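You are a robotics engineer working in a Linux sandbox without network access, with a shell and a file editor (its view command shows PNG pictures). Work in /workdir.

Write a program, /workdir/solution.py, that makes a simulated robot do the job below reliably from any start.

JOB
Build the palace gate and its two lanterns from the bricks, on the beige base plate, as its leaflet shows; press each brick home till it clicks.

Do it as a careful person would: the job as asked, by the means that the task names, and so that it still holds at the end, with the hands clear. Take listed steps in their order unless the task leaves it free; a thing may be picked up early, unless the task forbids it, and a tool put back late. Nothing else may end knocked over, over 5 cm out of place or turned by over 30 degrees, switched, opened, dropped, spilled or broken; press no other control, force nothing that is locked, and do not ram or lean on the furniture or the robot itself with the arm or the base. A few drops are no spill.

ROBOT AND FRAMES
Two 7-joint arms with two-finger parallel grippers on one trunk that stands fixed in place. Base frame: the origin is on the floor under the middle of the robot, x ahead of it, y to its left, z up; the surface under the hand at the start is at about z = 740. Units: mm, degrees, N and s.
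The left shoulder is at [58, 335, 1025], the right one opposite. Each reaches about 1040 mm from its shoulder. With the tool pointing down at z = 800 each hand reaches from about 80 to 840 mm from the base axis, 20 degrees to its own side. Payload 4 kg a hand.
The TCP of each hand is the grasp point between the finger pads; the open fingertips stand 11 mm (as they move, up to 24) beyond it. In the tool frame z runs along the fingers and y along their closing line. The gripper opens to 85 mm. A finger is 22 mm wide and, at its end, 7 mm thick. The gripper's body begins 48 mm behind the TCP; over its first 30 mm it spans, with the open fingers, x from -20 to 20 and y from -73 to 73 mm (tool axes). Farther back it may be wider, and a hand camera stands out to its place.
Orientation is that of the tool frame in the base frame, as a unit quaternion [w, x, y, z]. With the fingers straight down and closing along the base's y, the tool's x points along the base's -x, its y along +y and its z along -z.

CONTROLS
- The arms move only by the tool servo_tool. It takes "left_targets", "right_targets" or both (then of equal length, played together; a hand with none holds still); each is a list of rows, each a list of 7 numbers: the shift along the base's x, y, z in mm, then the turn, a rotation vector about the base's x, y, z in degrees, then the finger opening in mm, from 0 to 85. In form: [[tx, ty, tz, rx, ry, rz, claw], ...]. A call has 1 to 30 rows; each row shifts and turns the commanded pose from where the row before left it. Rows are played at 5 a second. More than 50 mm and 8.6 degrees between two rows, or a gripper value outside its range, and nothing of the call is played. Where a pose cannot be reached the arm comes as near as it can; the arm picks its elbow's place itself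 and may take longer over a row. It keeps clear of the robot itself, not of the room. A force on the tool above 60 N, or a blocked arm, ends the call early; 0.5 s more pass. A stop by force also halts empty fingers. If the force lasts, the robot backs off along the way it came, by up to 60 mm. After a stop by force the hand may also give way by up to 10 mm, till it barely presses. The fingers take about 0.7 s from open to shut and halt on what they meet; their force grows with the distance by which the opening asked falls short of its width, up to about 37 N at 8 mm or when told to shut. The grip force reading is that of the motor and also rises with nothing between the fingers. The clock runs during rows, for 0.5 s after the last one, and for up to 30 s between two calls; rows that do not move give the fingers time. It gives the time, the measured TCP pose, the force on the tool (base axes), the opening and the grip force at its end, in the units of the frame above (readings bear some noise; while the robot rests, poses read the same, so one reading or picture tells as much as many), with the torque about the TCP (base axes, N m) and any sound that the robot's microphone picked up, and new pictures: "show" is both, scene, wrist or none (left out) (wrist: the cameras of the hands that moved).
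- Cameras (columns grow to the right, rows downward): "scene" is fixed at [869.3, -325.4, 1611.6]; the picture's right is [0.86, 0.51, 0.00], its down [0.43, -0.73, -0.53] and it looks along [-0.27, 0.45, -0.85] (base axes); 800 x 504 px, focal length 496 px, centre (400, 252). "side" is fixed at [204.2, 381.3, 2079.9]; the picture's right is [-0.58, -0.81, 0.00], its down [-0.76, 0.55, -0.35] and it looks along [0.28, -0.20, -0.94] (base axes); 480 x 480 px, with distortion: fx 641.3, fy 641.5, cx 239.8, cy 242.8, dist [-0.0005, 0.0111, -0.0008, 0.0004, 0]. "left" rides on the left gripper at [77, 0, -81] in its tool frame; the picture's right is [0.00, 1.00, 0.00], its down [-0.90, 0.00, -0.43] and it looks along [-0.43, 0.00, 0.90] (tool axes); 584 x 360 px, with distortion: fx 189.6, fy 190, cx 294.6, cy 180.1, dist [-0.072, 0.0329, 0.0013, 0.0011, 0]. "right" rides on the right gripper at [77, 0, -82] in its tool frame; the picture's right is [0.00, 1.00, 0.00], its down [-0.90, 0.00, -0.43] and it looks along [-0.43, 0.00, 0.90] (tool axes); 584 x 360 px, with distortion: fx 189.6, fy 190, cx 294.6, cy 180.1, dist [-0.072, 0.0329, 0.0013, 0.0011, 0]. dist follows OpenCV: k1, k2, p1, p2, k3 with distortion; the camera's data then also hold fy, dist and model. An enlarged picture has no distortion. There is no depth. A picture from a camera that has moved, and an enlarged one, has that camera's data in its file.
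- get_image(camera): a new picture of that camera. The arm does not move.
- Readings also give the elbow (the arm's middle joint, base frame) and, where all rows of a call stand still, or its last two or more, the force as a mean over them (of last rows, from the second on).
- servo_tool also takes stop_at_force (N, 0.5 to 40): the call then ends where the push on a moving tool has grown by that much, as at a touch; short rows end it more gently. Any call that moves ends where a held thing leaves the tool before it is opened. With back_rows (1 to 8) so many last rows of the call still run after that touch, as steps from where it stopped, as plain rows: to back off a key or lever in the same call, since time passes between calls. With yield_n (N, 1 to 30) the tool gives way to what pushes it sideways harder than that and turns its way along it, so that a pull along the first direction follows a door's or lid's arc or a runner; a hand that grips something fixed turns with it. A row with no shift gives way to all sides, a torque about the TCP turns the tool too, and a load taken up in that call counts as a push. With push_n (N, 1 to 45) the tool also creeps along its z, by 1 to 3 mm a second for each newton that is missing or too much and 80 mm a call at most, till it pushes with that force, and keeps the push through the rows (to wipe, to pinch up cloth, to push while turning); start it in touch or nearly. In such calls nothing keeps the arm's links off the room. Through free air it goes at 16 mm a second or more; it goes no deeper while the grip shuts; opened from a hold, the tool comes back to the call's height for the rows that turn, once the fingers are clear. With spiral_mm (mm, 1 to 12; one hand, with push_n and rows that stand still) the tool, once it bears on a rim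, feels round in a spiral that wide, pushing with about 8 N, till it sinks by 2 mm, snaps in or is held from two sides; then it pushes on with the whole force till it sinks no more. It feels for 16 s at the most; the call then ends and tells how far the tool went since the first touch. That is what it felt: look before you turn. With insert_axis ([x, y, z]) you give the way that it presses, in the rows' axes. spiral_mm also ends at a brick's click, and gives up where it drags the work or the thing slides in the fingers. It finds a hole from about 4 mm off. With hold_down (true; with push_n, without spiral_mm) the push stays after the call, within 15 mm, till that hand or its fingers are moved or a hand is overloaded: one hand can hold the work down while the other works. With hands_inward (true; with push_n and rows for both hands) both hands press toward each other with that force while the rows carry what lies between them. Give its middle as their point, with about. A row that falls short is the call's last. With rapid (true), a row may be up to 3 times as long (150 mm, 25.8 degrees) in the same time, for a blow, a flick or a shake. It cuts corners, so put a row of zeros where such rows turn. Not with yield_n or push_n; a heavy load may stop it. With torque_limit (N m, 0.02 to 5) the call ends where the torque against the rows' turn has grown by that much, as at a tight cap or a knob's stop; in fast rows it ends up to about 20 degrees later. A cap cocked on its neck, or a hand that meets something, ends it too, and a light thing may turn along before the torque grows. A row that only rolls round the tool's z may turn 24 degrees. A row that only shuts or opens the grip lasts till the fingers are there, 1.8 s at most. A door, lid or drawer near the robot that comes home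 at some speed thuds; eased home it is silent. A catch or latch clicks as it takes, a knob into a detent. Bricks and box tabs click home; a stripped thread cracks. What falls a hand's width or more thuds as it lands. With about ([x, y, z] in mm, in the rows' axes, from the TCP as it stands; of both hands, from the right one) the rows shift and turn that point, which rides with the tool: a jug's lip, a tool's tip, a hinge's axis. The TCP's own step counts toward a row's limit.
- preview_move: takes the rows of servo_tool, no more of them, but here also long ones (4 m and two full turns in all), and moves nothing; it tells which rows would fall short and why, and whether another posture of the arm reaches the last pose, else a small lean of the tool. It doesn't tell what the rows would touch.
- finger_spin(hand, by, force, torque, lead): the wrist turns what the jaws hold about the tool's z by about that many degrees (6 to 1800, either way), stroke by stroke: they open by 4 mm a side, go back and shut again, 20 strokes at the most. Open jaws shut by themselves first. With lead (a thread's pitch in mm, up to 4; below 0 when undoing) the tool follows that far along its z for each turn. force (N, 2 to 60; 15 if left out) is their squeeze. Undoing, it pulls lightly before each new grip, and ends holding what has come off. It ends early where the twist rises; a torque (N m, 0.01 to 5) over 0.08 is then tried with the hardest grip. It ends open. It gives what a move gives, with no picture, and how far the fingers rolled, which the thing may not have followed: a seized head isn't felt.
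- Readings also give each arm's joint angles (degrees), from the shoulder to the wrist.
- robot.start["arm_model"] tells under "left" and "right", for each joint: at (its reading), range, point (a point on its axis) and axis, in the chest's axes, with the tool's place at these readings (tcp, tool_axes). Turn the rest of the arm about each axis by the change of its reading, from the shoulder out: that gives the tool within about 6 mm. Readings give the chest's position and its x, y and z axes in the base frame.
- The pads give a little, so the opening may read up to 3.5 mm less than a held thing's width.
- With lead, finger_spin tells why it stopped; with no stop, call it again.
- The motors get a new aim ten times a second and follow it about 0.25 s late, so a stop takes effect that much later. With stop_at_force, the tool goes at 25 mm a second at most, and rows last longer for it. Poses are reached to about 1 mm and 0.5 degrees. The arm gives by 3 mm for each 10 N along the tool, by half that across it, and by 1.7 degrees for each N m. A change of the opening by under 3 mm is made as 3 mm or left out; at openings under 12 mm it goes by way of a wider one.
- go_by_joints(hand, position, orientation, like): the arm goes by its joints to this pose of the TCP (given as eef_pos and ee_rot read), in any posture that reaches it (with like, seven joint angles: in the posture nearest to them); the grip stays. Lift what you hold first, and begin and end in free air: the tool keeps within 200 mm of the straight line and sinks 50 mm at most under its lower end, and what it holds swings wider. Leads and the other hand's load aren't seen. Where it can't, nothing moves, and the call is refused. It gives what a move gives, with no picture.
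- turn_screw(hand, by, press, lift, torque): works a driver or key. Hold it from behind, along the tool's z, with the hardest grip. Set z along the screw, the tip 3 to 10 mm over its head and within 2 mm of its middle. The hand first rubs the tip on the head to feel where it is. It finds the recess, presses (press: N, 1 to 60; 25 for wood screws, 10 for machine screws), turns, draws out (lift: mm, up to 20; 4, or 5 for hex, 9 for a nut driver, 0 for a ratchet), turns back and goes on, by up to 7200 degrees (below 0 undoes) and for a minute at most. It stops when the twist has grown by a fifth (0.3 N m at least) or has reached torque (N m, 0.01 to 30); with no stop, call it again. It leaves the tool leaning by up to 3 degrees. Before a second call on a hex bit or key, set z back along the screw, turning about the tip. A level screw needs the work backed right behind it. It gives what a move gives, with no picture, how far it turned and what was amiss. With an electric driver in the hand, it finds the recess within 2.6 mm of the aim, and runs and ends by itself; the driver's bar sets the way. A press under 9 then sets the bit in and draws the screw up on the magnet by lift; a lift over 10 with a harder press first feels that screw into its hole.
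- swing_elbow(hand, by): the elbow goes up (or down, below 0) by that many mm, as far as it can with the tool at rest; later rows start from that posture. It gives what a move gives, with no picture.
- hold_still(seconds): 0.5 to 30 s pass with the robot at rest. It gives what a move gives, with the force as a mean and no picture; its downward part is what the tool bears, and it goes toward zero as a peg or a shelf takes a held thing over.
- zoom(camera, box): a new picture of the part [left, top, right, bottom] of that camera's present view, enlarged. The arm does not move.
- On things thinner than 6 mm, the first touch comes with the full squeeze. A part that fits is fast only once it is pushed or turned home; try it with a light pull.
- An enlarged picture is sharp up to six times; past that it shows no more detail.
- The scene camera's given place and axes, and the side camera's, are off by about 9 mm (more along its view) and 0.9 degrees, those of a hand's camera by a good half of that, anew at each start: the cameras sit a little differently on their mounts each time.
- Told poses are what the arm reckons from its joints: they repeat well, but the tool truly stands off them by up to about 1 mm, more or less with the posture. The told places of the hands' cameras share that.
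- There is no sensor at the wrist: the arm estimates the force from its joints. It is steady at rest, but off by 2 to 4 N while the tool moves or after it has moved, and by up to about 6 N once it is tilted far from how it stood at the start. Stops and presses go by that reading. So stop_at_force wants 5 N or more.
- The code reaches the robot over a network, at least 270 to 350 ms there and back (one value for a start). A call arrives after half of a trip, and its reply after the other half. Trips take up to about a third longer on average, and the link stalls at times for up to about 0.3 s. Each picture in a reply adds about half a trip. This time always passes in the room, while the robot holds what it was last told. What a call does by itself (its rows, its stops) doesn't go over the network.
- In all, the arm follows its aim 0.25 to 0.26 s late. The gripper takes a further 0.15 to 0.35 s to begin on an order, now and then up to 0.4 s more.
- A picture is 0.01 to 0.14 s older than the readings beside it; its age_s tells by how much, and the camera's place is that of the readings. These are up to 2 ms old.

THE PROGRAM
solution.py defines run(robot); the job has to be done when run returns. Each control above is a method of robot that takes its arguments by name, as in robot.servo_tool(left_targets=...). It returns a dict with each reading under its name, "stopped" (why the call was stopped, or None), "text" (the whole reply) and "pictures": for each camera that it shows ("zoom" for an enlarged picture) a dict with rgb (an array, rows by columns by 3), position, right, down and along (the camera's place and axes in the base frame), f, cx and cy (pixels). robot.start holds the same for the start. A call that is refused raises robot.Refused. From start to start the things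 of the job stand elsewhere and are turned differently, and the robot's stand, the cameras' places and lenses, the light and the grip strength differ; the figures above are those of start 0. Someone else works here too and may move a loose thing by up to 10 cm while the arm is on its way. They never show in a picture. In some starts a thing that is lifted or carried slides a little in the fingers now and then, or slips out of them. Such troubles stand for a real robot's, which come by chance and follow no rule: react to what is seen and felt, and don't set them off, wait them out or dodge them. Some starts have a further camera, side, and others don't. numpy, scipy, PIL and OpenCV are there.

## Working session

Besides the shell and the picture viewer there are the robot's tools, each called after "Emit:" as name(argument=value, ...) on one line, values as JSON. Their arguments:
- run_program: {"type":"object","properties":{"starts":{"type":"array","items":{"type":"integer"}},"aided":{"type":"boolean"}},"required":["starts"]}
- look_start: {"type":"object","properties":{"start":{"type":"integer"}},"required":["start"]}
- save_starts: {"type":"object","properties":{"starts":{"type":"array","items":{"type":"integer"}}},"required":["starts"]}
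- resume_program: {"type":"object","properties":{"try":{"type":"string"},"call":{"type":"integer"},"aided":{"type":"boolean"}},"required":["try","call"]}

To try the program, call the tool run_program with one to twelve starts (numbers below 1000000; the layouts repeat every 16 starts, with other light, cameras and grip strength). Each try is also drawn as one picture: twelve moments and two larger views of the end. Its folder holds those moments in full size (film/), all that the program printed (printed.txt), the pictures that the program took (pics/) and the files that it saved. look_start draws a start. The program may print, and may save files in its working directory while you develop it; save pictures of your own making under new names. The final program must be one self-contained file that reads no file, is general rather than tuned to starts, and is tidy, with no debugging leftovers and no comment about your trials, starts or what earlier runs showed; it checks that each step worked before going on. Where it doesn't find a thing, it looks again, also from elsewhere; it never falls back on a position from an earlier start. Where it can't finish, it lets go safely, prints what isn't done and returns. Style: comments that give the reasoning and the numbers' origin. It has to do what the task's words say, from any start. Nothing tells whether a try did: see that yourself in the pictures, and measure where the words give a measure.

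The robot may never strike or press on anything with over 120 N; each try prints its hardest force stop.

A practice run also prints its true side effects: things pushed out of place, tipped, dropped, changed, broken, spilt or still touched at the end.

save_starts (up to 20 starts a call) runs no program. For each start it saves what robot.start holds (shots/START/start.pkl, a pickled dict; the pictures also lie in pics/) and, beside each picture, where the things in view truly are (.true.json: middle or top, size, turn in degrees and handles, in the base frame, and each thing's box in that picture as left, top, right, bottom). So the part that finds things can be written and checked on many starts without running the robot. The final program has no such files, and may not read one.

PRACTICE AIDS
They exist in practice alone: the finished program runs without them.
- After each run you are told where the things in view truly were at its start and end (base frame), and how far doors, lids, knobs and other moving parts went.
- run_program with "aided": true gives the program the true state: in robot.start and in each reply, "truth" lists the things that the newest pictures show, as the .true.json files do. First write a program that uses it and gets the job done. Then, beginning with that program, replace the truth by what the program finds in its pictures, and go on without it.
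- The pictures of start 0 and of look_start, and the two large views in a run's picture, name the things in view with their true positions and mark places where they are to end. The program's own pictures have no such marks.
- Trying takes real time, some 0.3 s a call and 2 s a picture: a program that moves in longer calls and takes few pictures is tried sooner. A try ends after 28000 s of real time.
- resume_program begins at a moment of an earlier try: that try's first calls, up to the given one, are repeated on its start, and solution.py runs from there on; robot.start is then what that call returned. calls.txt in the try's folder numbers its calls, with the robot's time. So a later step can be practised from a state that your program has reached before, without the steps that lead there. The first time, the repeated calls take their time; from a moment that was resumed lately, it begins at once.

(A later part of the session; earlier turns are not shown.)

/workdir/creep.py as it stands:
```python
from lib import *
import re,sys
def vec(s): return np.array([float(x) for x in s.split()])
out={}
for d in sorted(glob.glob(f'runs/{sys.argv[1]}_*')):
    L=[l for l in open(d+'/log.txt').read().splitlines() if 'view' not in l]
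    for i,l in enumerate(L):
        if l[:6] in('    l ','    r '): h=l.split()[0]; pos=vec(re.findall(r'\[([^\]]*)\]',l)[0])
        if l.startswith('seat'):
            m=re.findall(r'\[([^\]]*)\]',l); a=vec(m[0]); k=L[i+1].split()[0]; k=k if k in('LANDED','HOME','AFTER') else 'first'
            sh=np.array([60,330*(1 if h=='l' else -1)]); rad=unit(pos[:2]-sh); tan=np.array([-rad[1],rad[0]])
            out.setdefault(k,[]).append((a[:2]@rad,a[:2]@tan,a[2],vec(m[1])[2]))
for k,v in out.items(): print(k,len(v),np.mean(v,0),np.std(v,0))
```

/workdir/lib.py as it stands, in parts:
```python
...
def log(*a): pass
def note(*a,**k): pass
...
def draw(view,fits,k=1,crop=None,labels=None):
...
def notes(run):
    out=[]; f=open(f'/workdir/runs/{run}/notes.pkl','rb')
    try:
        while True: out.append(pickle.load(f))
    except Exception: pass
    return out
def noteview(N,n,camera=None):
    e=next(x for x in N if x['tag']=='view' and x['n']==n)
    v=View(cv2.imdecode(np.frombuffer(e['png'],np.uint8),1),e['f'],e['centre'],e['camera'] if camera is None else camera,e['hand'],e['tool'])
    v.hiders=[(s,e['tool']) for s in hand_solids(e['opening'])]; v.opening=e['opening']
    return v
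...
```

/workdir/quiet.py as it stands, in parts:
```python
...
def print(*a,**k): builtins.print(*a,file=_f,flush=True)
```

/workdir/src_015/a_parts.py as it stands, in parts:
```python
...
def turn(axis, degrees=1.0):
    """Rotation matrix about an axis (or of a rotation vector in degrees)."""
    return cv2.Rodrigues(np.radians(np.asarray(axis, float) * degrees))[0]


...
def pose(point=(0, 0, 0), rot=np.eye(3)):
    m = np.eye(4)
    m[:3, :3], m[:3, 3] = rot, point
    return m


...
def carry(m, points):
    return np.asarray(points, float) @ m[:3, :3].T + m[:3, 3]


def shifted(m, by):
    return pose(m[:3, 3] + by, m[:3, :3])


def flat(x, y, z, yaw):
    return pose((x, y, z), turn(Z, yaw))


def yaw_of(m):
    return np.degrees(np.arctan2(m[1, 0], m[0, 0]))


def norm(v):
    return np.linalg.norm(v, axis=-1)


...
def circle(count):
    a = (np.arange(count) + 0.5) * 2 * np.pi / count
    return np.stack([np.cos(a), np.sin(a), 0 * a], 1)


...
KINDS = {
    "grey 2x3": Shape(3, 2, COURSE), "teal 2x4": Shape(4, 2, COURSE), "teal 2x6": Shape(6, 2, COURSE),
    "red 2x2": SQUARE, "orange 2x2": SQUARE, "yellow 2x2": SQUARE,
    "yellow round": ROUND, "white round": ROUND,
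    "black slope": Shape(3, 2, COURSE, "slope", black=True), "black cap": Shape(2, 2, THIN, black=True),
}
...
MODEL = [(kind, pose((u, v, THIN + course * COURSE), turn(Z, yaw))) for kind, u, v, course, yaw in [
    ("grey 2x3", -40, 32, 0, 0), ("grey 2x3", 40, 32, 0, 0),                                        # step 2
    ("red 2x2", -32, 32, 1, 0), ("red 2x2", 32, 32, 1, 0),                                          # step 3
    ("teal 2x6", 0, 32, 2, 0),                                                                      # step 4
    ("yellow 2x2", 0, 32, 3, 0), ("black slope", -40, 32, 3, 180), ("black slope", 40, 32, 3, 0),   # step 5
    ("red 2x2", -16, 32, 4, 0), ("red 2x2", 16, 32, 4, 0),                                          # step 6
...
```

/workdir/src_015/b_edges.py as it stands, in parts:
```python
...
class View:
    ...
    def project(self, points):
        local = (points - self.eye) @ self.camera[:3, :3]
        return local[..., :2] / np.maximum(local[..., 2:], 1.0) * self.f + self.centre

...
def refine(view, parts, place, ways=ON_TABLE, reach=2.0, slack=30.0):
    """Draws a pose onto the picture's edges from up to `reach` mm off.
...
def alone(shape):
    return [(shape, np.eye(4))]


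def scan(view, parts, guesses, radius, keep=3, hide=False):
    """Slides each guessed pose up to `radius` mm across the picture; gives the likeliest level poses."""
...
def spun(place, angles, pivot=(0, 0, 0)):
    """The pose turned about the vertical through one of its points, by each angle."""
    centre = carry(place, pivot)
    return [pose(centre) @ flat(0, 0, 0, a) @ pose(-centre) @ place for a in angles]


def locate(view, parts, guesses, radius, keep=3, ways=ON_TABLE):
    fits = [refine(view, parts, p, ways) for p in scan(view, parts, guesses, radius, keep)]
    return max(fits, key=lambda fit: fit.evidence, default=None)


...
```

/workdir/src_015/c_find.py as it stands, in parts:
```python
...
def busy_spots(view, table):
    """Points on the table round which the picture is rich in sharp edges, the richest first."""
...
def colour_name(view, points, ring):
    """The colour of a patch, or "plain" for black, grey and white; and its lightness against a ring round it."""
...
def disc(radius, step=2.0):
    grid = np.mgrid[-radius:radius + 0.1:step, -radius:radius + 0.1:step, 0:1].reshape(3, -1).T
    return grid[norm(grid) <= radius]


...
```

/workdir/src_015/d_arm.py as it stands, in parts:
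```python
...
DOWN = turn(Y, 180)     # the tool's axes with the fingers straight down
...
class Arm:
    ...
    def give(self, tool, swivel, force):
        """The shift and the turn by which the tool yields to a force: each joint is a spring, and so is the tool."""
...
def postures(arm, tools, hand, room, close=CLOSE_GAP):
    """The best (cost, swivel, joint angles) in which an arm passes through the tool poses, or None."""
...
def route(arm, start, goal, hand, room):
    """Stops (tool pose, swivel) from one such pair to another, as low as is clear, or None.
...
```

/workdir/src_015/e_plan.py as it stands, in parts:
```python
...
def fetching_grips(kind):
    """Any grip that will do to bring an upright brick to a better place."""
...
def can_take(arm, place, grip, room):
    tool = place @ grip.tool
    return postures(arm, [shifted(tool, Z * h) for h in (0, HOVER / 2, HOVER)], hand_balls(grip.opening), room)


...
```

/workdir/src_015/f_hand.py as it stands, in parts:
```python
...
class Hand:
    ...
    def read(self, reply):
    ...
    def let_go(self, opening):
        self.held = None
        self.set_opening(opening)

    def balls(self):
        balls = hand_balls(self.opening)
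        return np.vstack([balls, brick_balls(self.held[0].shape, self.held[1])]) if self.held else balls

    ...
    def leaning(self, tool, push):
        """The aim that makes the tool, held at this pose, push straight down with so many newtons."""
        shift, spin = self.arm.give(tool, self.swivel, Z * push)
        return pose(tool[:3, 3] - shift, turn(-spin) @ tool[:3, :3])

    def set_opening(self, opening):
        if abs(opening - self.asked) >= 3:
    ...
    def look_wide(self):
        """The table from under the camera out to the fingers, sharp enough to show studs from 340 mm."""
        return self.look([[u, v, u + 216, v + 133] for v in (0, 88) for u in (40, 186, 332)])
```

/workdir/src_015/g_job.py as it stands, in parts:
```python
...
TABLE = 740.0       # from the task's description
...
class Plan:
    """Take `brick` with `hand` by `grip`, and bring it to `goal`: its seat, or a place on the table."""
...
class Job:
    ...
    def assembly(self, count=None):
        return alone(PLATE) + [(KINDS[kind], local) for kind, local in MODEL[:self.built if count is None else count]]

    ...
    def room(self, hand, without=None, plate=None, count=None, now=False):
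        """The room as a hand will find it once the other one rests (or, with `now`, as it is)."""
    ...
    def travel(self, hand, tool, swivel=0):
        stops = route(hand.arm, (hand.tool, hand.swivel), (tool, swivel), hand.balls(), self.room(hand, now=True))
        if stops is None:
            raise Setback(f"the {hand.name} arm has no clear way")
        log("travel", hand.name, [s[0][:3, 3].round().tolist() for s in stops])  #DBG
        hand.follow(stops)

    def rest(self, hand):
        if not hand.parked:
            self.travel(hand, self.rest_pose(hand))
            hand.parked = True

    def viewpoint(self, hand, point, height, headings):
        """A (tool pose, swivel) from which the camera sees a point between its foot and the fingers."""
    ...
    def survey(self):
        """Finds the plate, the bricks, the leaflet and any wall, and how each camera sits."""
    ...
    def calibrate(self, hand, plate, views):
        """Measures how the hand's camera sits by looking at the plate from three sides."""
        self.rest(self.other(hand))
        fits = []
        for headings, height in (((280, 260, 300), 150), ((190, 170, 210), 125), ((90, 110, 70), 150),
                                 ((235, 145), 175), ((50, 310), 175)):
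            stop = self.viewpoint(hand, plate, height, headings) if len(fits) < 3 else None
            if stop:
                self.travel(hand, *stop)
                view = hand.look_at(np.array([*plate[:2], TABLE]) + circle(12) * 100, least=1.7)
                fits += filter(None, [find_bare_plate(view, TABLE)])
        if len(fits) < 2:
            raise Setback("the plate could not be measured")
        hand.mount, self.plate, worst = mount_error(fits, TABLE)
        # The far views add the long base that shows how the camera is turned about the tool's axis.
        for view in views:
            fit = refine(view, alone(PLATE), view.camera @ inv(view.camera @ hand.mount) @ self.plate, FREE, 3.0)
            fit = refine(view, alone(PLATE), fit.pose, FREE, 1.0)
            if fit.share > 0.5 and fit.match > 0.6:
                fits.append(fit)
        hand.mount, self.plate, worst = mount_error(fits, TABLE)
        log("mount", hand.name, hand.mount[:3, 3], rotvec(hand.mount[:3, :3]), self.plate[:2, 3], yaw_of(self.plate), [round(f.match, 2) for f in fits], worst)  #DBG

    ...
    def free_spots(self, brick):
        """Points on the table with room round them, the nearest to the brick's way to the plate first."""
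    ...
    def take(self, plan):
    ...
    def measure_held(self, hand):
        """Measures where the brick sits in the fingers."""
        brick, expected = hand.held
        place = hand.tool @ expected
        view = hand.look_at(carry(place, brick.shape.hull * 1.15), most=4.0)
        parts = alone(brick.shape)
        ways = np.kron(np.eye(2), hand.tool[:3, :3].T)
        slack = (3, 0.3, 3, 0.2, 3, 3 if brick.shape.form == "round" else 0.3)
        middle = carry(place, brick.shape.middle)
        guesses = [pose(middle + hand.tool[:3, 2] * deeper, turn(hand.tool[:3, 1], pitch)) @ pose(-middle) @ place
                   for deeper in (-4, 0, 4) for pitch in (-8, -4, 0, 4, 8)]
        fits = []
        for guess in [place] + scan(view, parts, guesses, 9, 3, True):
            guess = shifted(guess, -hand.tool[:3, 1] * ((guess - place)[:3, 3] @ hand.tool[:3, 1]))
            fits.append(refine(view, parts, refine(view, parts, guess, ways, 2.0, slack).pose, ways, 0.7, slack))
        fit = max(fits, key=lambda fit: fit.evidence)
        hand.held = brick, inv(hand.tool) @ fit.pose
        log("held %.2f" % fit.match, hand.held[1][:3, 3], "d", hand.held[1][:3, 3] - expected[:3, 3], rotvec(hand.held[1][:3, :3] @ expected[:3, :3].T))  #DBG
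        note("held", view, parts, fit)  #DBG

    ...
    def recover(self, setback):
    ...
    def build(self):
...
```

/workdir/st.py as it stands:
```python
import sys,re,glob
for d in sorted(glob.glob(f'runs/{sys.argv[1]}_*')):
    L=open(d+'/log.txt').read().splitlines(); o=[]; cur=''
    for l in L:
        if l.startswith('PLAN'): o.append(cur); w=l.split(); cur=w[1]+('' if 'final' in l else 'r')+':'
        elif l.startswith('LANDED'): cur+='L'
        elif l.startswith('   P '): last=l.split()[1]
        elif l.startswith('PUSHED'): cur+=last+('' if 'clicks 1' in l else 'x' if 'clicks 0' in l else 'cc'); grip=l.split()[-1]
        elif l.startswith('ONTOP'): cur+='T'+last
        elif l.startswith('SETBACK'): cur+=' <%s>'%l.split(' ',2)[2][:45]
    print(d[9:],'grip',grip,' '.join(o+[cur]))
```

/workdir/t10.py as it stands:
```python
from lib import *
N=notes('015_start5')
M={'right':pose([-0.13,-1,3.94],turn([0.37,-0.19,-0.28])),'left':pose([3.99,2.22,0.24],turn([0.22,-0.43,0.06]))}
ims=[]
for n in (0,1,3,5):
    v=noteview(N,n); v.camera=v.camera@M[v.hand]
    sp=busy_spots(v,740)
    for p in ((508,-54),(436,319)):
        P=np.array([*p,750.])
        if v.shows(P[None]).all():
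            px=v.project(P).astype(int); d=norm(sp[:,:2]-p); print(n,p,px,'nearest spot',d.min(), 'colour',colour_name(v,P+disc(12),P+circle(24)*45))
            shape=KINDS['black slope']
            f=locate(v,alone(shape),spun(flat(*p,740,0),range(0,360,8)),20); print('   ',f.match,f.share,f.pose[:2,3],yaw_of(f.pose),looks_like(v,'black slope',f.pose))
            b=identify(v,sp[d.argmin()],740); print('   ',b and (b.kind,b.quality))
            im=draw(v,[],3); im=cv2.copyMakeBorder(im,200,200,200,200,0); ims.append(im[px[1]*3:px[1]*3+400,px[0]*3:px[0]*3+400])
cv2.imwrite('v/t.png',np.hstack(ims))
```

View /workdir/v/t.png

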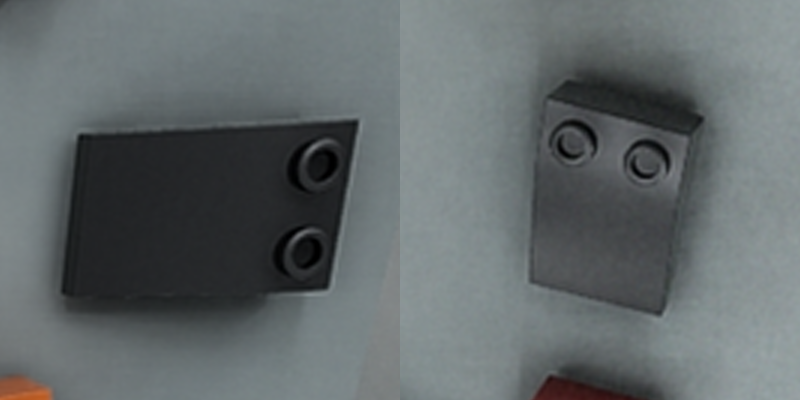

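```bash
cd /workdir && cat >> t10.py <<'EOF'
print('----')
for n,p in ((1,(436,319)),(5,(508,-54))):
    v=noteview(N,n); v.camera=v.camera@M[v.hand]
    sp=busy_spots(v,740); d=norm(sp[:,:2]-p)
    for spot in sp[d<45]:
        print(n,spot,colour_name(v,spot+disc(12),spot+circle(24)*45))
        for kind in ('black slope','black cap','grey 2x3'):
            shape=KINDS[kind]
            angles = np.arange(0, shape.symmetry, np.degrees(4 / norm(np.array(shape.half))))
            pivot = shape.studs.mean(0) * (0.5, 0, 0)
            guesses = spun(flat(spot[0] - pivot[0], spot[1], 740, 0), angles, pivot)
            for g in scan(v,alone(shape),guesses,0.7*shape.half[0]+7,3):
                f=refine(v,alone(shape),g); print('    ',kind,'%.2f %.0f'%(f.match,f.evidence),f.pose[:2,3],'%.0f'%yaw_of(f.pose))
EOF
python3 t10.py | sed -n '/----/,$p'
```

```text
----
1 [415.42 316.13 753.44] ('plain', 0.3178294573643411)
     black slope 0.36 2 [436.32 321.89] 8
     black slope 0.31 -6 [438.26 322.74] 8
     black slope 0.38 4 [436.67 318.37] -4
     black cap 0.42 11 [420.9  320.25] 3
     black cap 0.25 -15 [422.11 319.34] 86
     black cap 0.27 -13 [405.19 319.51] 3
     grey 2x3 0.46 26 [435.68 320.46] 3
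     grey 2x3 0.32 -6 [427.26 328.11] 93
     grey 2x3 0.19 -33 [436.41 318.89] 178
1 [458.51 338.35 753.44] ('plain', 0.6183206106870229)
     black slope 0.36 1 [438.11 320.78] -178
     black slope 0.16 -31 [440.8  364.61] 88
     black slope 0.22 -20 [448.98 329.4 ] -88
     black cap 0.32 -5 [445.98 321.31] 3
     black cap 0.16 -32 [445.69 327.45] 3
     black cap 0.17 -28 [471.55 355.68] 72
     grey 2x3 0.16 -46 [438.67 322.21] 6
     grey 2x3 0.23 -29 [442.68 320.8 ] 3
     grey 2x3 0.10 -60 [478.01 360.37] 93
5 [520.66 -37.9  753.44] ('plain', 0.519298245614035)
     black slope 0.40 7 [510.03 -54.15] -106
     black slope 0.29 -10 [510.47 -52.03] -105
     black slope 0.25 -15 [511.67 -50.83] 75
     black cap 0.27 -13 [507.8  -50.65] 75
     black cap 0.26 -14 [513.04 -33.91] 75
     black cap 0.18 -29 [515.56 -46.17] 74
     grey 2x3 0.23 -29 [510.08 -55.5 ] 79
     grey 2x3 0.16 -46 [512.21 -50.97] 73
     grey 2x3 0.14 -50 [515.66 -51.92] 75
```

```bash
cd /workdir && python3 - <<'EOF'
import re
def sub(f,a,b,n=1):
    s=open(f).read(); assert s.count(a)>=1,(f,a); open(f,'w').write(s.replace(a,b) if n==0 else s.replace(a,b,n))
sub('src/b_edges.py','''    fits = [refine(view, parts, p, ways) for p in scan(view, parts, guesses, radius, keep)]
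    return max(fits, key=lambda fit: fit.evidence, default=None)
''','''    """The best fit near the guesses, or None."""
    best = strongest(refine(view, parts, p, ways) for p in scan(view, parts, guesses, radius, keep))
    if best and 0.28 < best.match < 0.65:
        # Between two guesses a fit can catch on the wrong edges: try finer steps round it.
        again = scan(view, parts, spun(best.pose, range(-6, 7, 2), parts[0][0].middle), 4, 2)
        best = strongest([best] + [refine(view, parts, p, ways, 1.2) for p in again])
    return best
''')
sub('src/b_edges.py','''def locate(view''','''def strongest(fits):
    return max(fits, key=lambda fit: fit.evidence, default=None)


def locate(view''')
sub('src/f_hand.py','''        shift, spin = self.arm.give(tool, self.swivel, Z * push)
        return pose(tool[:3, 3] - shift, turn(-spin) @ tool[:3, :3])
''','''        shift, spin = self.arm.give(tool, self.swivel, Z * push)
        bent = max(1 - 3.5 / push, 0)       # friction in the joints bears the first 3.5 N
        return pose(tool[:3, 3] - shift * (bent, bent, 1), turn(-spin, bent) @ tool[:3, :3])
''')
sub('src/g_job.py','''        slack = (3, 0.3, 3, 0.2, 3, 3 if brick.shape.form == "round" else 0.3)
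''','''        slack = (3, 2, 3, 0.3, 3, 3 if brick.shape.form == "round" else 0.5)
''')
sub('src/g_job.py','''        fits = []
        for guess in [place] + scan(view, parts, guesses, 9, 3, True):
            guess = shifted(guess, -hand.tool[:3, 1] * ((guess - place)[:3, 3] @ hand.tool[:3, 1]))
            fits.append(refine(view, parts, refine(view, parts, guess, ways, 2.0, slack).pose, ways, 0.7, slack))
        fit = max(fits, key=lambda fit: fit.evidence)
''','''        fit = strongest(refine(view, parts, refine(view, parts, guess, ways, 2.0, slack).pose, ways, 0.7, slack)
                        for guess in [place] + scan(view, parts, guesses, 9, 3, True))
''')
EOF
python3 t10.py | sed -n '1,/----/p'
cat > exp_drop.py <<'EOF'

def run(robot):
    job = Job(robot); job.survey()
    rng = np.random.default_rng(int(abs(job.plate[0, 3] * 100)))
    global MODEL
    full = MODEL; MODEL = full[:int(rng.integers(2, 8))]
    job.build(); MODEL = full
    for trial in range(11):
        try:
            order = [job.bricks[i] for i in rng.permutation(len(job.bricks))]
            ways = ((b, h, g) for b in order for h in sorted(job.hands, key=lambda h: h.parked) for g in fetching_grips(b.kind)[:12]
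                    if can_take(h.arm, b.pose, g, job.room(h, b)))
            brick, hand, grip = next(ways)
            job.take(Plan(0, hand, brick, grip, None, False))
            on_plate = trial % 3 == 1
            spots = job.free_spots(brick)
            for _ in range(40):
                p = carry(job.plate, rng.uniform(-1, 1, 3) * (85, 70, 0)) if on_plate else spots[rng.integers(len(spots))][1]
                height = 6 + 19.2 * (MODEL[job.built - 1][1][2, 3] // 19 + 1) + rng.uniform(25, 50) if on_plate else rng.uniform(60, 140)
                lean = rng.uniform(-15, 15) if on_plate else rng.uniform(-60, 60)
                tool = pose((*p[:2], TABLE + height + 35), turn(Z, rng.uniform(0, 360)) @ turn(X, 0 if on_plate else rng.uniform(-40, 40)) @ turn(Y, lean) @ DOWN)
                found = postures(hand.arm, [tool], hand.balls(), job.room(hand), 10)
                if found and route(hand.arm, (hand.tool, hand.swivel), (tool, found[1]), hand.balls(), job.room(hand, now=True)): break
            job.travel(hand, tool, found[1])
            point = carry(hand.tool @ hand.held[1], brick.shape.middle)
            hand.let_go(70)
            log("DROP", trial, brick.kind, point, on_plate, lean)
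            for headings in ((180, 230, 130), (270, 90, 300, 60)):
                stop = job.viewpoint(hand, point, 220, headings)
                if stop:
                    job.travel(hand, *stop)
                    view = hand.look_wide()
                    note("drop", view, job.assembly(), None, plate=job.plate, point=point, kind=brick.kind, trial=trial, bricks=[(b.kind, b.pose) for b in job.bricks], fixtures=[p for _, p in job.fixtures])
        except Setback as e:
            log("SETBACK", 0, e)
            try:
                if e.point is not None: job.recover(e)
            except Setback as e: log("SETBACK2", e)
        except StopIteration: break
    for hand in job.hands: job.rest(hand)
EOF
python3 mk.py dbg exp_drop.py; cat fake.py | head -60
```

```text
1 (436, 319) [936 285] nearest spot 20.782792961934067 colour ('plain', 0.30597014925373134)
    0.7203483360509154 1.0 [435.67 320.54] 3.093988852714757 True
    ('black slope', 0.7203452261826173)
5 (508, -54) [570 408] nearest spot 20.481768477332814 colour ('plain', 0.5263157894736842)
    0.6003638538884024 1.0 [509.   -55.56] -105.27795643779706 True
    ('black slope', 0.6012117499487761)
----
1737 lines
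from lib import *
import lib,sys
class Refused(Exception): pass
class Robot:
    Refused=Refused
    def __init__(s):
        s.start=pickle.load(open('shots/0/start.pkl','rb')); s.t=0; s.calls=0; s.high=0
        s.arm={h:Arm(h,(60,330*k,1025)) for h,k in (('left',1),('right',-1))}
        s.tool={h:toolpose(s.start,h) for h in s.arm}; s.sw={h:s.arm[h].swivel(s.tool[h],np.array(s.start[h+'_elbow'])) for h in s.arm}; s.op={h:85. for h in s.arm}; s.width=31.7
    def reply(s):
        r={'stopped':None,'time':s.t}; s.calls+=1
        for h,T in s.tool.items():
            x,y,z,w=Rotation.from_matrix(T[:3,:3]).as_quat(); q=s.arm[h].joints(T,s.sw[h])
            r.update({h+'_eef_pos':T[:3,3].copy(),h+'_ee_rot':[w,x,y,z],h+'_force':[0,0,0],h+'_opening':s.op[h] or s.width,h+'_elbow':s.arm[h].places(q)[0][0],h+'_ft_torque':0,h+'_grip_force':0})
        return r
    def servo_tool(s,**k):
        for h in s.arm:
            for r in k.get(h+'_targets',[]):
                s.tool[h]=pose(s.tool[h][:3,3]+r[:3],turn(r[3:6])@s.tool[h][:3,:3]); s.op[h]=r[6]; s.t+=.2
        s.t+=.9; return s.reply()
    def go_by_joints(s,hand,position,orientation,like):
        a=s.arm[hand]; q0=a.joints(s.tool[hand],s.sw[hand]); e,_,T=a.places(np.array(like))
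        s.tool[hand]=pose(position,Rotation.from_quat([*orientation[1:],orientation[0]]).as_matrix()); s.sw[hand]=a.swivel(s.tool[hand],e[0])
        s.t+=1.3+abs(q0-like).max()/25; return s.reply()
W=pickle.load(open('data/world.pkl','rb'))
class B(Brick):
    def __init__(s,k,p): s.kind,s.shape,s.pose,s.quality=k,KINDS[k],p,1
def mkjob(s):
    w=W[s]; r=Robot(); j=Job(r)
    j.fixtures=[(LEAFLET,w['leaflet']),(WALL,w['wall'] if w['wall'] is not None else flat(600,560,740,0))]
    j.bricks=[B(k,p) for k,p,q in w['bricks']]; j.plate=w['plate']
    j.ground=cv2.convexHull(np.float32([b.middle for b in j.bricks]+list(carry(j.plate,PLATE.body.corners)))[:,:2].copy())
    return r,j
if __name__=='__main__':
  for s in map(int,sys.argv[1:]) if sys.argv[1:] else range(16):
    r,j=mkjob(s); t=time.time(); out=[]
    try:
        for h,y in zip(j.hands,(377,-37)): j.travel(h,pose((590,y,1000),turn(Z,90*h.arm.side)@DOWN))
        for h in j.hands[::-1]:
            j.rest(j.other(h)); n=0
            for headings,height in (((280,260,300),150),((190,170,210),125),((90,110,70),150)):
                st=j.viewpoint(h,j.plate[:2,3],height,headings)
                if st: j.travel(h,*st); n+=1
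            out.append('cal%d'%n)
        j.plate=min(symmetric(PLATE,j.plate),key=j.effort)
        j.sight=lambda h,b:True; j.measure_held=lambda h:None; j.measure_seat=lambda h,l:j.plate@l; j.push_home=lambda h,l:setattr(h,"clicks",1) or 3; j.feel_for_studs=lambda h,home,r:h.move(shifted(home,Z*3))
        while j.built<20:
            p=j.plan(); r.width=p.grip.width
            out.append((p.hand.name[0].upper() if p.final else '['+p.hand.name[0])+('%d'%p.grip.lean if p.grip.lean else '')+('r%d'%p.grip.roll if p.grip.roll else '')+('w' if p.grip.width>40 else '')+('' if p.final else ' '+p.brick.kind.replace(' ','')[:7]+']'))
            j.take(p); (j.seat if p.final else j.put_down)(p)
            if len(out)>45: break
    except Setback as e: out.append('SETBACK '+str(e))
    print(s,'cpu %.0f sim %.0f calls %d'%(time.time()-t,r.t,r.calls),' '.join(out))
```

Emit:
run_program(starts=[8,9,11,12,13,14])

```text
start 8: the program ran to its end; ended at 867 s after 454 calls; force stops 0; side effects: none; picture: runs/016_start8/film.png
truly, at the start (base frame, mm): beige base plate middle [590.0, 141.0, 745.0], turned -173.0 degrees; grey two-by-three brick middle [382.0, 90.0, 752.0], turned -9.0 degrees; grey two-by-three brick middle [562.0, 518.0, 752.0], turned -109.0 degrees; red two-by-two brick middle [527.0, 30.0, 752.0], turned -115.0 degrees; red two-by-two brick middle [577.0, -82.0, 752.0], turned -60.0 degrees; teal two-by-six brick middle [639.0, 475.0, 752.0], turned 95.0 degrees; black two-by-three sloped brick middle [561.0, -258.0, 752.0], turned -71.0 degrees; yellow two-by-two brick middle [587.0, -155.0, 752.0], turned -92.0 degrees; black two-by-three sloped brick middle [460.0, 259.0, 752.0], turned -134.0 degrees; red two-by-two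 brick middle [568.0, 282.0, 752.0], turned 76.0 degrees; red two-by-two brick middle [474.0, -52.0, 752.0], turned -65.0 degrees; teal two-by-four brick middle [531.0, 429.0, 752.0], turned -91.0 degrees; black two-by-three sloped brick middle [740.0, 359.0, 752.0], turned 49.0 degrees; black two-by-three sloped brick middle [716.0, 435.0, 752.0], turned -64.0 degrees; yellow round brick middle [725.0, 193.0, 752.0], turned 100.0 degrees; white round brick middle [488.0, 337.0, 752.0], turned -101.0 degrees
truly, at the end (base frame, mm):

start 9: the program ran to its end; ended at 865 s after 455 calls; force stops 0; side effects: palace on the floor; picture: runs/016_start9/film.png
truly, at the start (base frame, mm): beige base plate middle [595.0, 90.0, 745.0], turned 0.0 degrees; grey two-by-three brick middle [597.0, -107.0, 752.0], turned -158.0 degrees; grey two-by-three brick middle [799.0, 258.0, 752.0], turned 111.0 degrees; red two-by-two brick middle [450.0, -119.0, 752.0], turned -86.0 degrees; red two-by-two brick middle [688.0, -152.0, 752.0], turned -94.0 degrees; teal two-by-six brick middle [694.0, 378.0, 752.0], turned 98.0 degrees; black two-by-three sloped brick middle [629.0, -30.0, 752.0], turned -176.0 degrees; yellow two-by-two brick middle [609.0, -284.0, 752.0], turned -87.0 degrees; black two-by-three sloped brick middle [443.0, 63.0, 752.0], turned -160.0 degrees; red two-by-two brick middle [453.0, 255.0, 752.0], turned 80.0 degrees; red two-by-two brick middle [616.0, -225.0, 752.0], turned -81.0 degrees; teal two-by-four brick middle [602.0, 358.0, 752.0], turned -92.0 degrees; black two-by-three sloped brick middle [509.0, -33.0, 752.0], turned 55.0 degrees; black two-by-three sloped brick middle [859.0, 416.0, 752.0], turned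 88.0 degrees; yellow round brick middle [754.0, 72.0, 752.0], turned -141.0 degrees; white round brick middle [563.0, 455.0, 752.0], turned -46.0 degrees
truly, at the end (base frame, mm): beige base plate middle [593.0, 86.0, 745.0], turned -1.0 degrees; grey two-by-three brick middle [633.0, 54.0, 758.0], turned 179.0 degrees; grey two-by-three brick middle [553.0, 55.0, 758.0], turned 179.0 degrees; red two-by-two brick middle [561.0, 54.0, 777.0], turned -1.0 degrees; red two-by-two brick middle [670.0, -122.0, 752.0], turned 9.0 degrees; teal two-by-six brick middle [593.0, 54.0, 797.0], turned -1.0 degrees; black two-by-three sloped brick middle [642.0, 173.0, 755.0], turned 156.0 degrees; yellow two-by-two brick middle [593.0, 54.0, 816.0], turned -1.0 degrees; black two-by-three sloped brick middle [398.0, -77.0, 746.0], turned -134.0 degrees; red two-by-two brick middle [625.0, 54.0, 777.0], turned 89.0 degrees; red two-by-two brick middle [482.0, 146.0, 752.0], turned 153.0 degrees; teal two-by-four brick middle [762.0, -84.0, 752.0], turned -158.0 degrees; black two-by-three sloped brick middle [664.0, -170.0, 752.0], turned -144.0 degrees; black two-by-three sloped brick middle [859.0, 416.0, 752.0], turned 88.0 degrees; yellow round brick middle [754.0, 72.0, 752.0], turned -141.0 degrees; white round brick middle [563.0, 455.0, 752.0], turned -46.0 degrees

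start 11: the program ran to its end; ended at 847 s after 465 calls; force stops 0; side effects: none; picture: runs/016_start11/film.png
truly, at the start (base frame, mm): beige base plate middle [639.0, -78.0, 745.0], turned -90.0 degrees; grey two-by-three brick middle [435.0, 84.0, 752.0], turned 85.0 degrees; grey two-by-three brick middle [752.0, 483.0, 752.0], turned -64.0 degrees; red two-by-two brick middle [486.0, 4.0, 752.0], turned -93.0 degrees; red two-by-two brick middle [509.0, -111.0, 752.0], turned -77.0 degrees; teal two-by-six brick middle [677.0, 388.0, 752.0], turned 79.0 degrees; black two-by-three sloped brick middle [358.0, -55.0, 752.0], turned 138.0 degrees; yellow two-by-two brick middle [586.0, -200.0, 752.0], turned -76.0 degrees; black two-by-three sloped brick middle [708.0, 282.0, 752.0], turned 130.0 degrees; red two-by-two brick middle [357.0, 329.0, 752.0], turned 75.0 degrees; red two-by-two brick middle [400.0, -119.0, 752.0], turned -104.0 degrees; teal two-by-four brick middle [473.0, 404.0, 752.0], turned -106.0 degrees; black two-by-three sloped brick middle [352.0, 118.0, 752.0], turned 121.0 degrees; black two-by-three sloped brick middle [419.0, 157.0, 752.0], turned 93.0 degrees; yellow round brick middle [326.0, -131.0, 752.0], turned 129.0 degrees; white round brick middle [595.0, 401.0, 752.0], turned 51.0 degrees
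truly, at the end (base frame, mm): beige base plate middle [639.0, -79.0, 745.0], turned -89.0 degrees; grey two-by-three brick middle [671.0, -39.0, 758.0], turned 91.0 degrees; grey two-by-three brick middle [672.0, -119.0, 758.0], turned -89.0 degrees; red two-by-two brick middle [671.0, -47.0, 777.0], turned -89.0 degrees; red two-by-two brick middle [671.0, -111.0, 777.0], turned -89.0 degrees; teal two-by-six brick middle [671.0, -79.0, 797.0], turned 91.0 degrees; black two-by-three sloped brick middle [626.0, -27.0, 762.0], turned 89.0 degrees; yellow two-by-two brick middle [604.0, 235.0, 756.0], turned -15.0 degrees; black two-by-three sloped brick middle [512.0, -9.0, 764.0], turned -170.0 degrees; red two-by-two brick middle [357.0, 329.0, 752.0], turned 75.0 degrees; red two-by-two brick middle [634.0, 288.0, 756.0], turned -27.0 degrees; teal two-by-four brick middle [473.0, 404.0, 752.0], turned -106.0 degrees; black two-by-three sloped brick middle [352.0, 118.0, 752.0], turned 121.0 degrees; black two-by-three sloped brick middle [419.0, 157.0, 752.0], turned 93.0 degrees; yellow round brick middle [594.0, -118.0, 761.0], turned 63.0 degrees; white round brick middle [476.0, -161.0, 756.0], turned -89.0 degrees

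start 12: the program ran to its end; ended at 764 s after 413 calls; force stops 0; side effects: none; picture: runs/016_start12/film.png
truly, at the start (base frame, mm): beige base plate middle [674.0, 26.0, 745.0], turned -95.0 degrees; grey two-by-three brick middle [549.0, 118.0, 752.0], turned -115.0 degrees; grey two-by-three brick middle [806.0, 390.0, 752.0], turned -94.0 degrees; red two-by-two brick middle [473.0, -188.0, 752.0], turned -76.0 degrees; red two-by-two brick middle [483.0, -122.0, 752.0], turned -111.0 degrees; teal two-by-six brick middle [639.0, 400.0, 752.0], turned 102.0 degrees; black two-by-three sloped brick middle [670.0, -241.0, 752.0], turned -98.0 degrees; yellow two-by-two brick middle [562.0, -146.0, 752.0], turned -102.0 degrees; black two-by-three sloped brick middle [521.0, 46.0, 752.0], turned -10.0 degrees; red two-by-two brick middle [467.0, 289.0, 752.0], turned 61.0 degrees; red two-by-two brick middle [566.0, -309.0, 752.0], turned -120.0 degrees; teal two-by-four brick middle [566.0, 309.0, 752.0], turned -88.0 degrees; black two-by-three sloped brick middle [469.0, -57.0, 752.0], turned 164.0 degrees; black two-by-three sloped brick middle [420.0, 102.0, 752.0], turned 95.0 degrees; yellow round brick middle [504.0, -281.0, 752.0], turned -55.0 degrees; white round brick middle [588.0, 223.0, 752.0], turned -98.0 degrees
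truly, at the end (base frame, mm): beige base plate middle [676.0, 20.0, 745.0], turned -96.0 degrees; grey two-by-three brick middle [641.0, -16.0, 758.0], turned -96.0 degrees; grey two-by-three brick middle [648.0, 63.0, 758.0], turned -96.0 degrees; red two-by-two brick middle [629.0, -75.0, 756.0], turned -79.0 degrees; red two-by-two brick middle [641.0, -8.0, 777.0], turned -96.0 degrees; teal two-by-six brick middle [462.0, 195.0, 752.0], turned -1.0 degrees; black two-by-three sloped brick middle [670.0, -241.0, 752.0], turned -98.0 degrees; yellow two-by-two brick middle [589.0, 328.0, 756.0], turned 101.0 degrees; black two-by-three sloped brick middle [521.0, 46.0, 752.0], turned -10.0 degrees; red two-by-two brick middle [648.0, 55.0, 777.0], turned 84.0 degrees; red two-by-two brick middle [739.0, -140.0, 756.0], turned -13.0 degrees; teal two-by-four brick middle [561.0, 308.0, 752.0], turned -78.0 degrees; black two-by-three sloped brick middle [469.0, -57.0, 752.0], turned 164.0 degrees; black two-by-three sloped brick middle [420.0, 102.0, 752.0], turned 95.0 degrees; yellow round brick middle [504.0, -281.0, 752.0], turned -55.0 degrees; white round brick middle [504.0, 137.0, 752.0], turned -91.0 degrees

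start 13: the program ran to its end; ended at 735 s after 371 calls; force stops 0; side effects: none; picture: runs/016_start13/film.png
truly, at the start (base frame, mm): beige base plate middle [559.0, 64.0, 745.0], turned -62.0 degrees; grey two-by-three brick middle [506.0, -148.0, 752.0], turned -70.0 degrees; grey two-by-three brick middle [786.0, 403.0, 752.0], turned -58.0 degrees; red two-by-two brick middle [422.0, -90.0, 752.0], turned -105.0 degrees; red two-by-two brick middle [544.0, -87.0, 752.0], turned -79.0 degrees; teal two-by-six brick middle [644.0, 456.0, 752.0], turned 87.0 degrees; black two-by-three sloped brick middle [736.0, -80.0, 752.0], turned 124.0 degrees; yellow two-by-two brick middle [654.0, -97.0, 752.0], turned -76.0 degrees; black two-by-three sloped brick middle [702.0, 206.0, 752.0], turned 97.0 degrees; red two-by-two brick middle [494.0, 307.0, 752.0], turned 98.0 degrees; red two-by-two brick middle [639.0, -153.0, 752.0], turned -107.0 degrees; teal two-by-four brick middle [464.0, 391.0, 752.0], turned -112.0 degrees; black two-by-three sloped brick middle [388.0, 182.0, 752.0], turned 17.0 degrees; black two-by-three sloped brick middle [443.0, 248.0, 752.0], turned -18.0 degrees; yellow round brick middle [717.0, 73.0, 752.0], turned 114.0 degrees; white round brick middle [516.0, 215.0, 752.0], turned -119.0 degrees
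truly, at the end (base frame, mm): beige base plate middle [557.0, 61.0, 745.0], turned -62.0 degrees; grey two-by-three brick middle [547.0, 10.0, 758.0], turned -62.0 degrees; grey two-by-three brick middle [510.0, 81.0, 758.0], turned -63.0 degrees; red two-by-two brick middle [570.0, 417.0, 752.0], turned -157.0 degrees; red two-by-two brick middle [543.0, 18.0, 777.0], turned -63.0 degrees; teal two-by-six brick middle [626.0, 78.0, 757.0], turned -62.0 degrees; black two-by-three sloped brick middle [736.0, -80.0, 752.0], turned 124.0 degrees; yellow two-by-two brick middle [142.0, -139.0, 62.0], turned 81.0 degrees; black two-by-three sloped brick middle [490.0, -72.0, 752.0], turned -127.0 degrees; red two-by-two brick middle [494.0, 307.0, 752.0], turned 98.0 degrees; red two-by-two brick middle [676.0, 109.0, 752.0], turned 99.0 degrees; teal two-by-four brick middle [572.0, 270.0, 752.0], turned -151.0 degrees; black two-by-three sloped brick middle [613.0, 3.0, 762.0], turned -123.0 degrees; black two-by-three sloped brick middle [599.0, -109.0, 752.0], turned -55.0 degrees; yellow round brick middle [787.0, 64.0, 752.0], turned 119.0 degrees; white round brick middle [516.0, 215.0, 752.0], turned -119.0 degrees

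start 14: the program ran to its end; ended at 707 s after 367 calls; force stops 0; side effects: none; picture: runs/016_start14/film.png
truly, at the start (base frame, mm): beige base plate middle [525.0, 148.0, 745.0], turned 0.0 degrees; grey two-by-three brick middle [617.0, -182.0, 752.0], turned 0.0 degrees; grey two-by-three brick middle [619.0, 470.0, 752.0], turned -66.0 degrees; red two-by-two brick middle [505.0, -22.0, 752.0], turned -102.0 degrees; red two-by-two brick middle [529.0, -87.0, 752.0], turned -106.0 degrees; teal two-by-six brick middle [697.0, 420.0, 752.0], turned 77.0 degrees; black two-by-three sloped brick middle [435.0, 19.0, 752.0], turned 68.0 degrees; yellow two-by-two brick middle [395.0, -76.0, 752.0], turned -120.0 degrees; black two-by-three sloped brick middle [338.0, 32.0, 752.0], turned 148.0 degrees; red two-by-two brick middle [444.0, 385.0, 752.0], turned 53.0 degrees; red two-by-two brick middle [497.0, -208.0, 752.0], turned -87.0 degrees; teal two-by-four brick middle [464.0, 304.0, 752.0], turned -71.0 degrees; black two-by-three sloped brick middle [513.0, 463.0, 752.0], turned 159.0 degrees; black two-by-three sloped brick middle [350.0, 244.0, 752.0], turned 137.0 degrees; yellow round brick middle [549.0, -335.0, 752.0], turned 94.0 degrees; white round brick middle [420.0, 483.0, 752.0], turned 126.0 degrees
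truly, at the end (base frame, mm): beige base plate middle [524.0, 148.0, 745.0], turned 0.0 degrees; grey two-by-three brick middle [564.0, 116.0, 758.0], turned 0.0 degrees; grey two-by-three brick middle [484.0, 116.0, 758.0], turned 180.0 degrees; red two-by-two brick middle [556.0, 116.0, 777.0], turned -90.0 degrees; red two-by-two brick middle [546.0, -107.0, 752.0], turned 158.0 degrees; teal two-by-six brick middle [697.0, 420.0, 752.0], turned 77.0 degrees; black two-by-three sloped brick middle [464.0, 229.0, 768.0], turned 139.0 degrees; yellow two-by-two brick middle [395.0, -76.0, 752.0], turned -120.0 degrees; black two-by-three sloped brick middle [427.0, 307.0, 752.0], turned 42.0 degrees; red two-by-two brick middle [568.0, 41.0, 752.0], turned -79.0 degrees; red two-by-two brick middle [497.0, -208.0, 752.0], turned -87.0 degrees; teal two-by-four brick middle [431.0, 246.0, 752.0], turned -108.0 degrees; black two-by-three sloped brick middle [513.0, 463.0, 752.0], turned 159.0 degrees; black two-by-three sloped brick middle [607.0, -14.0, 758.0], turned 42.0 degrees; yellow round brick middle [697.0, 64.0, 756.0], turned 122.0 degrees; white round brick middle [420.0, 483.0, 752.0], turned 126.0 degrees
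```

```bash
cd /workdir && python3 st.py 016; python3 creep.py 016; cat > dsheet.py <<'EOF'
from lib import *
import sys
ims=[]
for run in sys.argv[1:]:
    N=notes(run); seen=set()
    for e in N:
        if e['tag']!='drop' or e['trial'] in seen: continue
        seen.add(e['trial']); v=noteview(N,e['n'],e['camera'])
        px=v.project(np.array([*e['point'][:2],750.])).astype(int)
        im=cv2.copyMakeBorder(draw(v,[]),300,300,300,300,0)[px[1]+300-170:px[1]+300+170,px[0]+300-200:px[0]+300+200].copy()
        cv2.putText(im,'%s.%d %s'%(run[9:],e['trial'],e['kind']),(5,16),0,.55,(0,255,255),1,cv2.LINE_AA); ims.append(im)
while len(ims)%4: ims.append(ims[0]*0)
cv2.imwrite('v/t.png',np.vstack([np.hstack(ims[i:i+4]) for i in range(0,len(ims),4)]))
EOF
python3 dsheet.py 016_start11
```

```text
start11 grip 29.10  0:L24 1r: 1:L18 2:L18 3:L18 4:L24
start12 grip 37.80  0: <the grey 2x3 is not where it was> 0:L19 1r: 1:L25 2:L12 3:L12 <the fingers met something on the way down> <the fingers met something on the way down>
start13 grip 24.70  0:L21xT12 1:L17 2:L12 <the fingers met something on the way down> <the fingers met something on the way down>
start14 grip 41.90  0:L25 1:L19 2:L12 <the white round is not where it was> <the red 2x2 is not where it was>
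start8 grip 38.90  0:L32 1:L19 2:L19 3:L12 4:L25 5:L12
start9 grip 26.90  0:L23 1:L23 2:L12 3:L12 4:L23 5:L12 <the left arm refused a move (it found no way >
first 27 [-0.31 -0.19  0.09 -0.01] [0.77 0.97 0.15 0.07]
LANDED 27 [ 0.18 -0.62  0.12 -0.14] [0.55 0.84 0.18 0.25]
HOME 26 [-0.02 -0.01  0.11  0.01] [0.31 0.17 0.18 0.03]
AFTER 1 [-0.19  0.2   0.13  0.02] [0. 0. 0. 0.]
```

View /workdir/v/t.png

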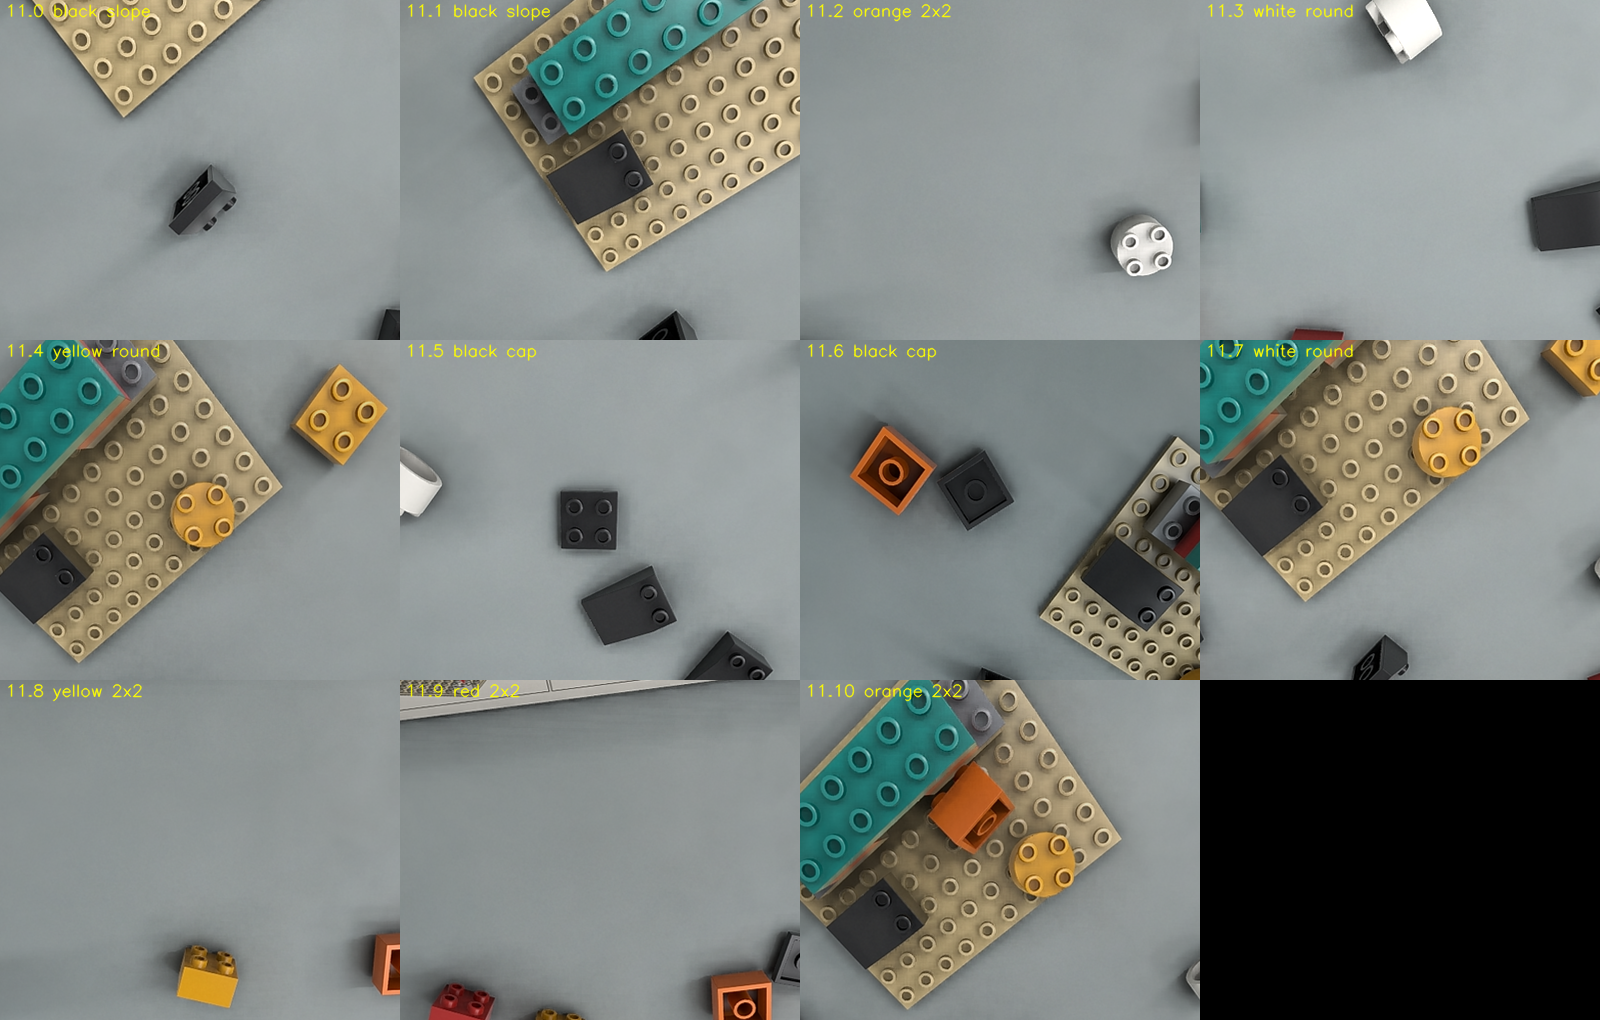

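```bash
cd /workdir && cat > dsheet.py <<'EOF'
from lib import *
import sys
ims=[]
for run in sys.argv[1:]:
    N=notes(run); e=[e for e in N if e['tag']=='drop']
    for e in e[-4::2]:
        v=noteview(N,e['n'],e['camera']); im=cv2.resize(draw(v,[]),(960,420),interpolation=cv2.INTER_AREA)
        cv2.putText(im,'%s.%d %s'%(run[9:],e['trial'],e['kind']),(5,16),0,.55,(0,255,255),1,cv2.LINE_AA); ims.append(im)
cv2.imwrite('v/t.png',np.vstack([np.hstack(ims[i:i+2]) for i in range(0,len(ims),2)]))
EOF
python3 dsheet.py 016_start8 016_start9 016_start14; grep -h "refused" runs/016*/log.txt | cut -c1-400; grep -B6 "refused" runs/016_start9/log.txt | cut -c1-200
```

```text
SETBACK 0 the left arm refused a move (it found no way there; nothing moved)
    l 520.60 [729.5 288.4 764.8] F [ 0.  -0.2  1.1] T [-0.06, 0.03, 0.05] op 47.50 0.10 sw 3 
    l 522.00 [729.3 288.5 764.4] F [ 0.01 -0.29  1.26] T [-0.04, 0.04, 0.04] op 31.70 27.00 sw 3 
    l 523.70 [728.7 288.9 802.5] F [0.2 0.  1.3] T [-0.06, 0.14, -0.09] op 31.70 26.90 sw 3 
    view 73
held 0.77 [-0.88 -0.22 25.36] d [-0.87 -0.22  0.96] [-0.12 -0.63  0.37]
travel left [[578.0, -141.0, 889.0]]
SETBACK 0 the left arm refused a move (it found no way there; nothing moved)
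```

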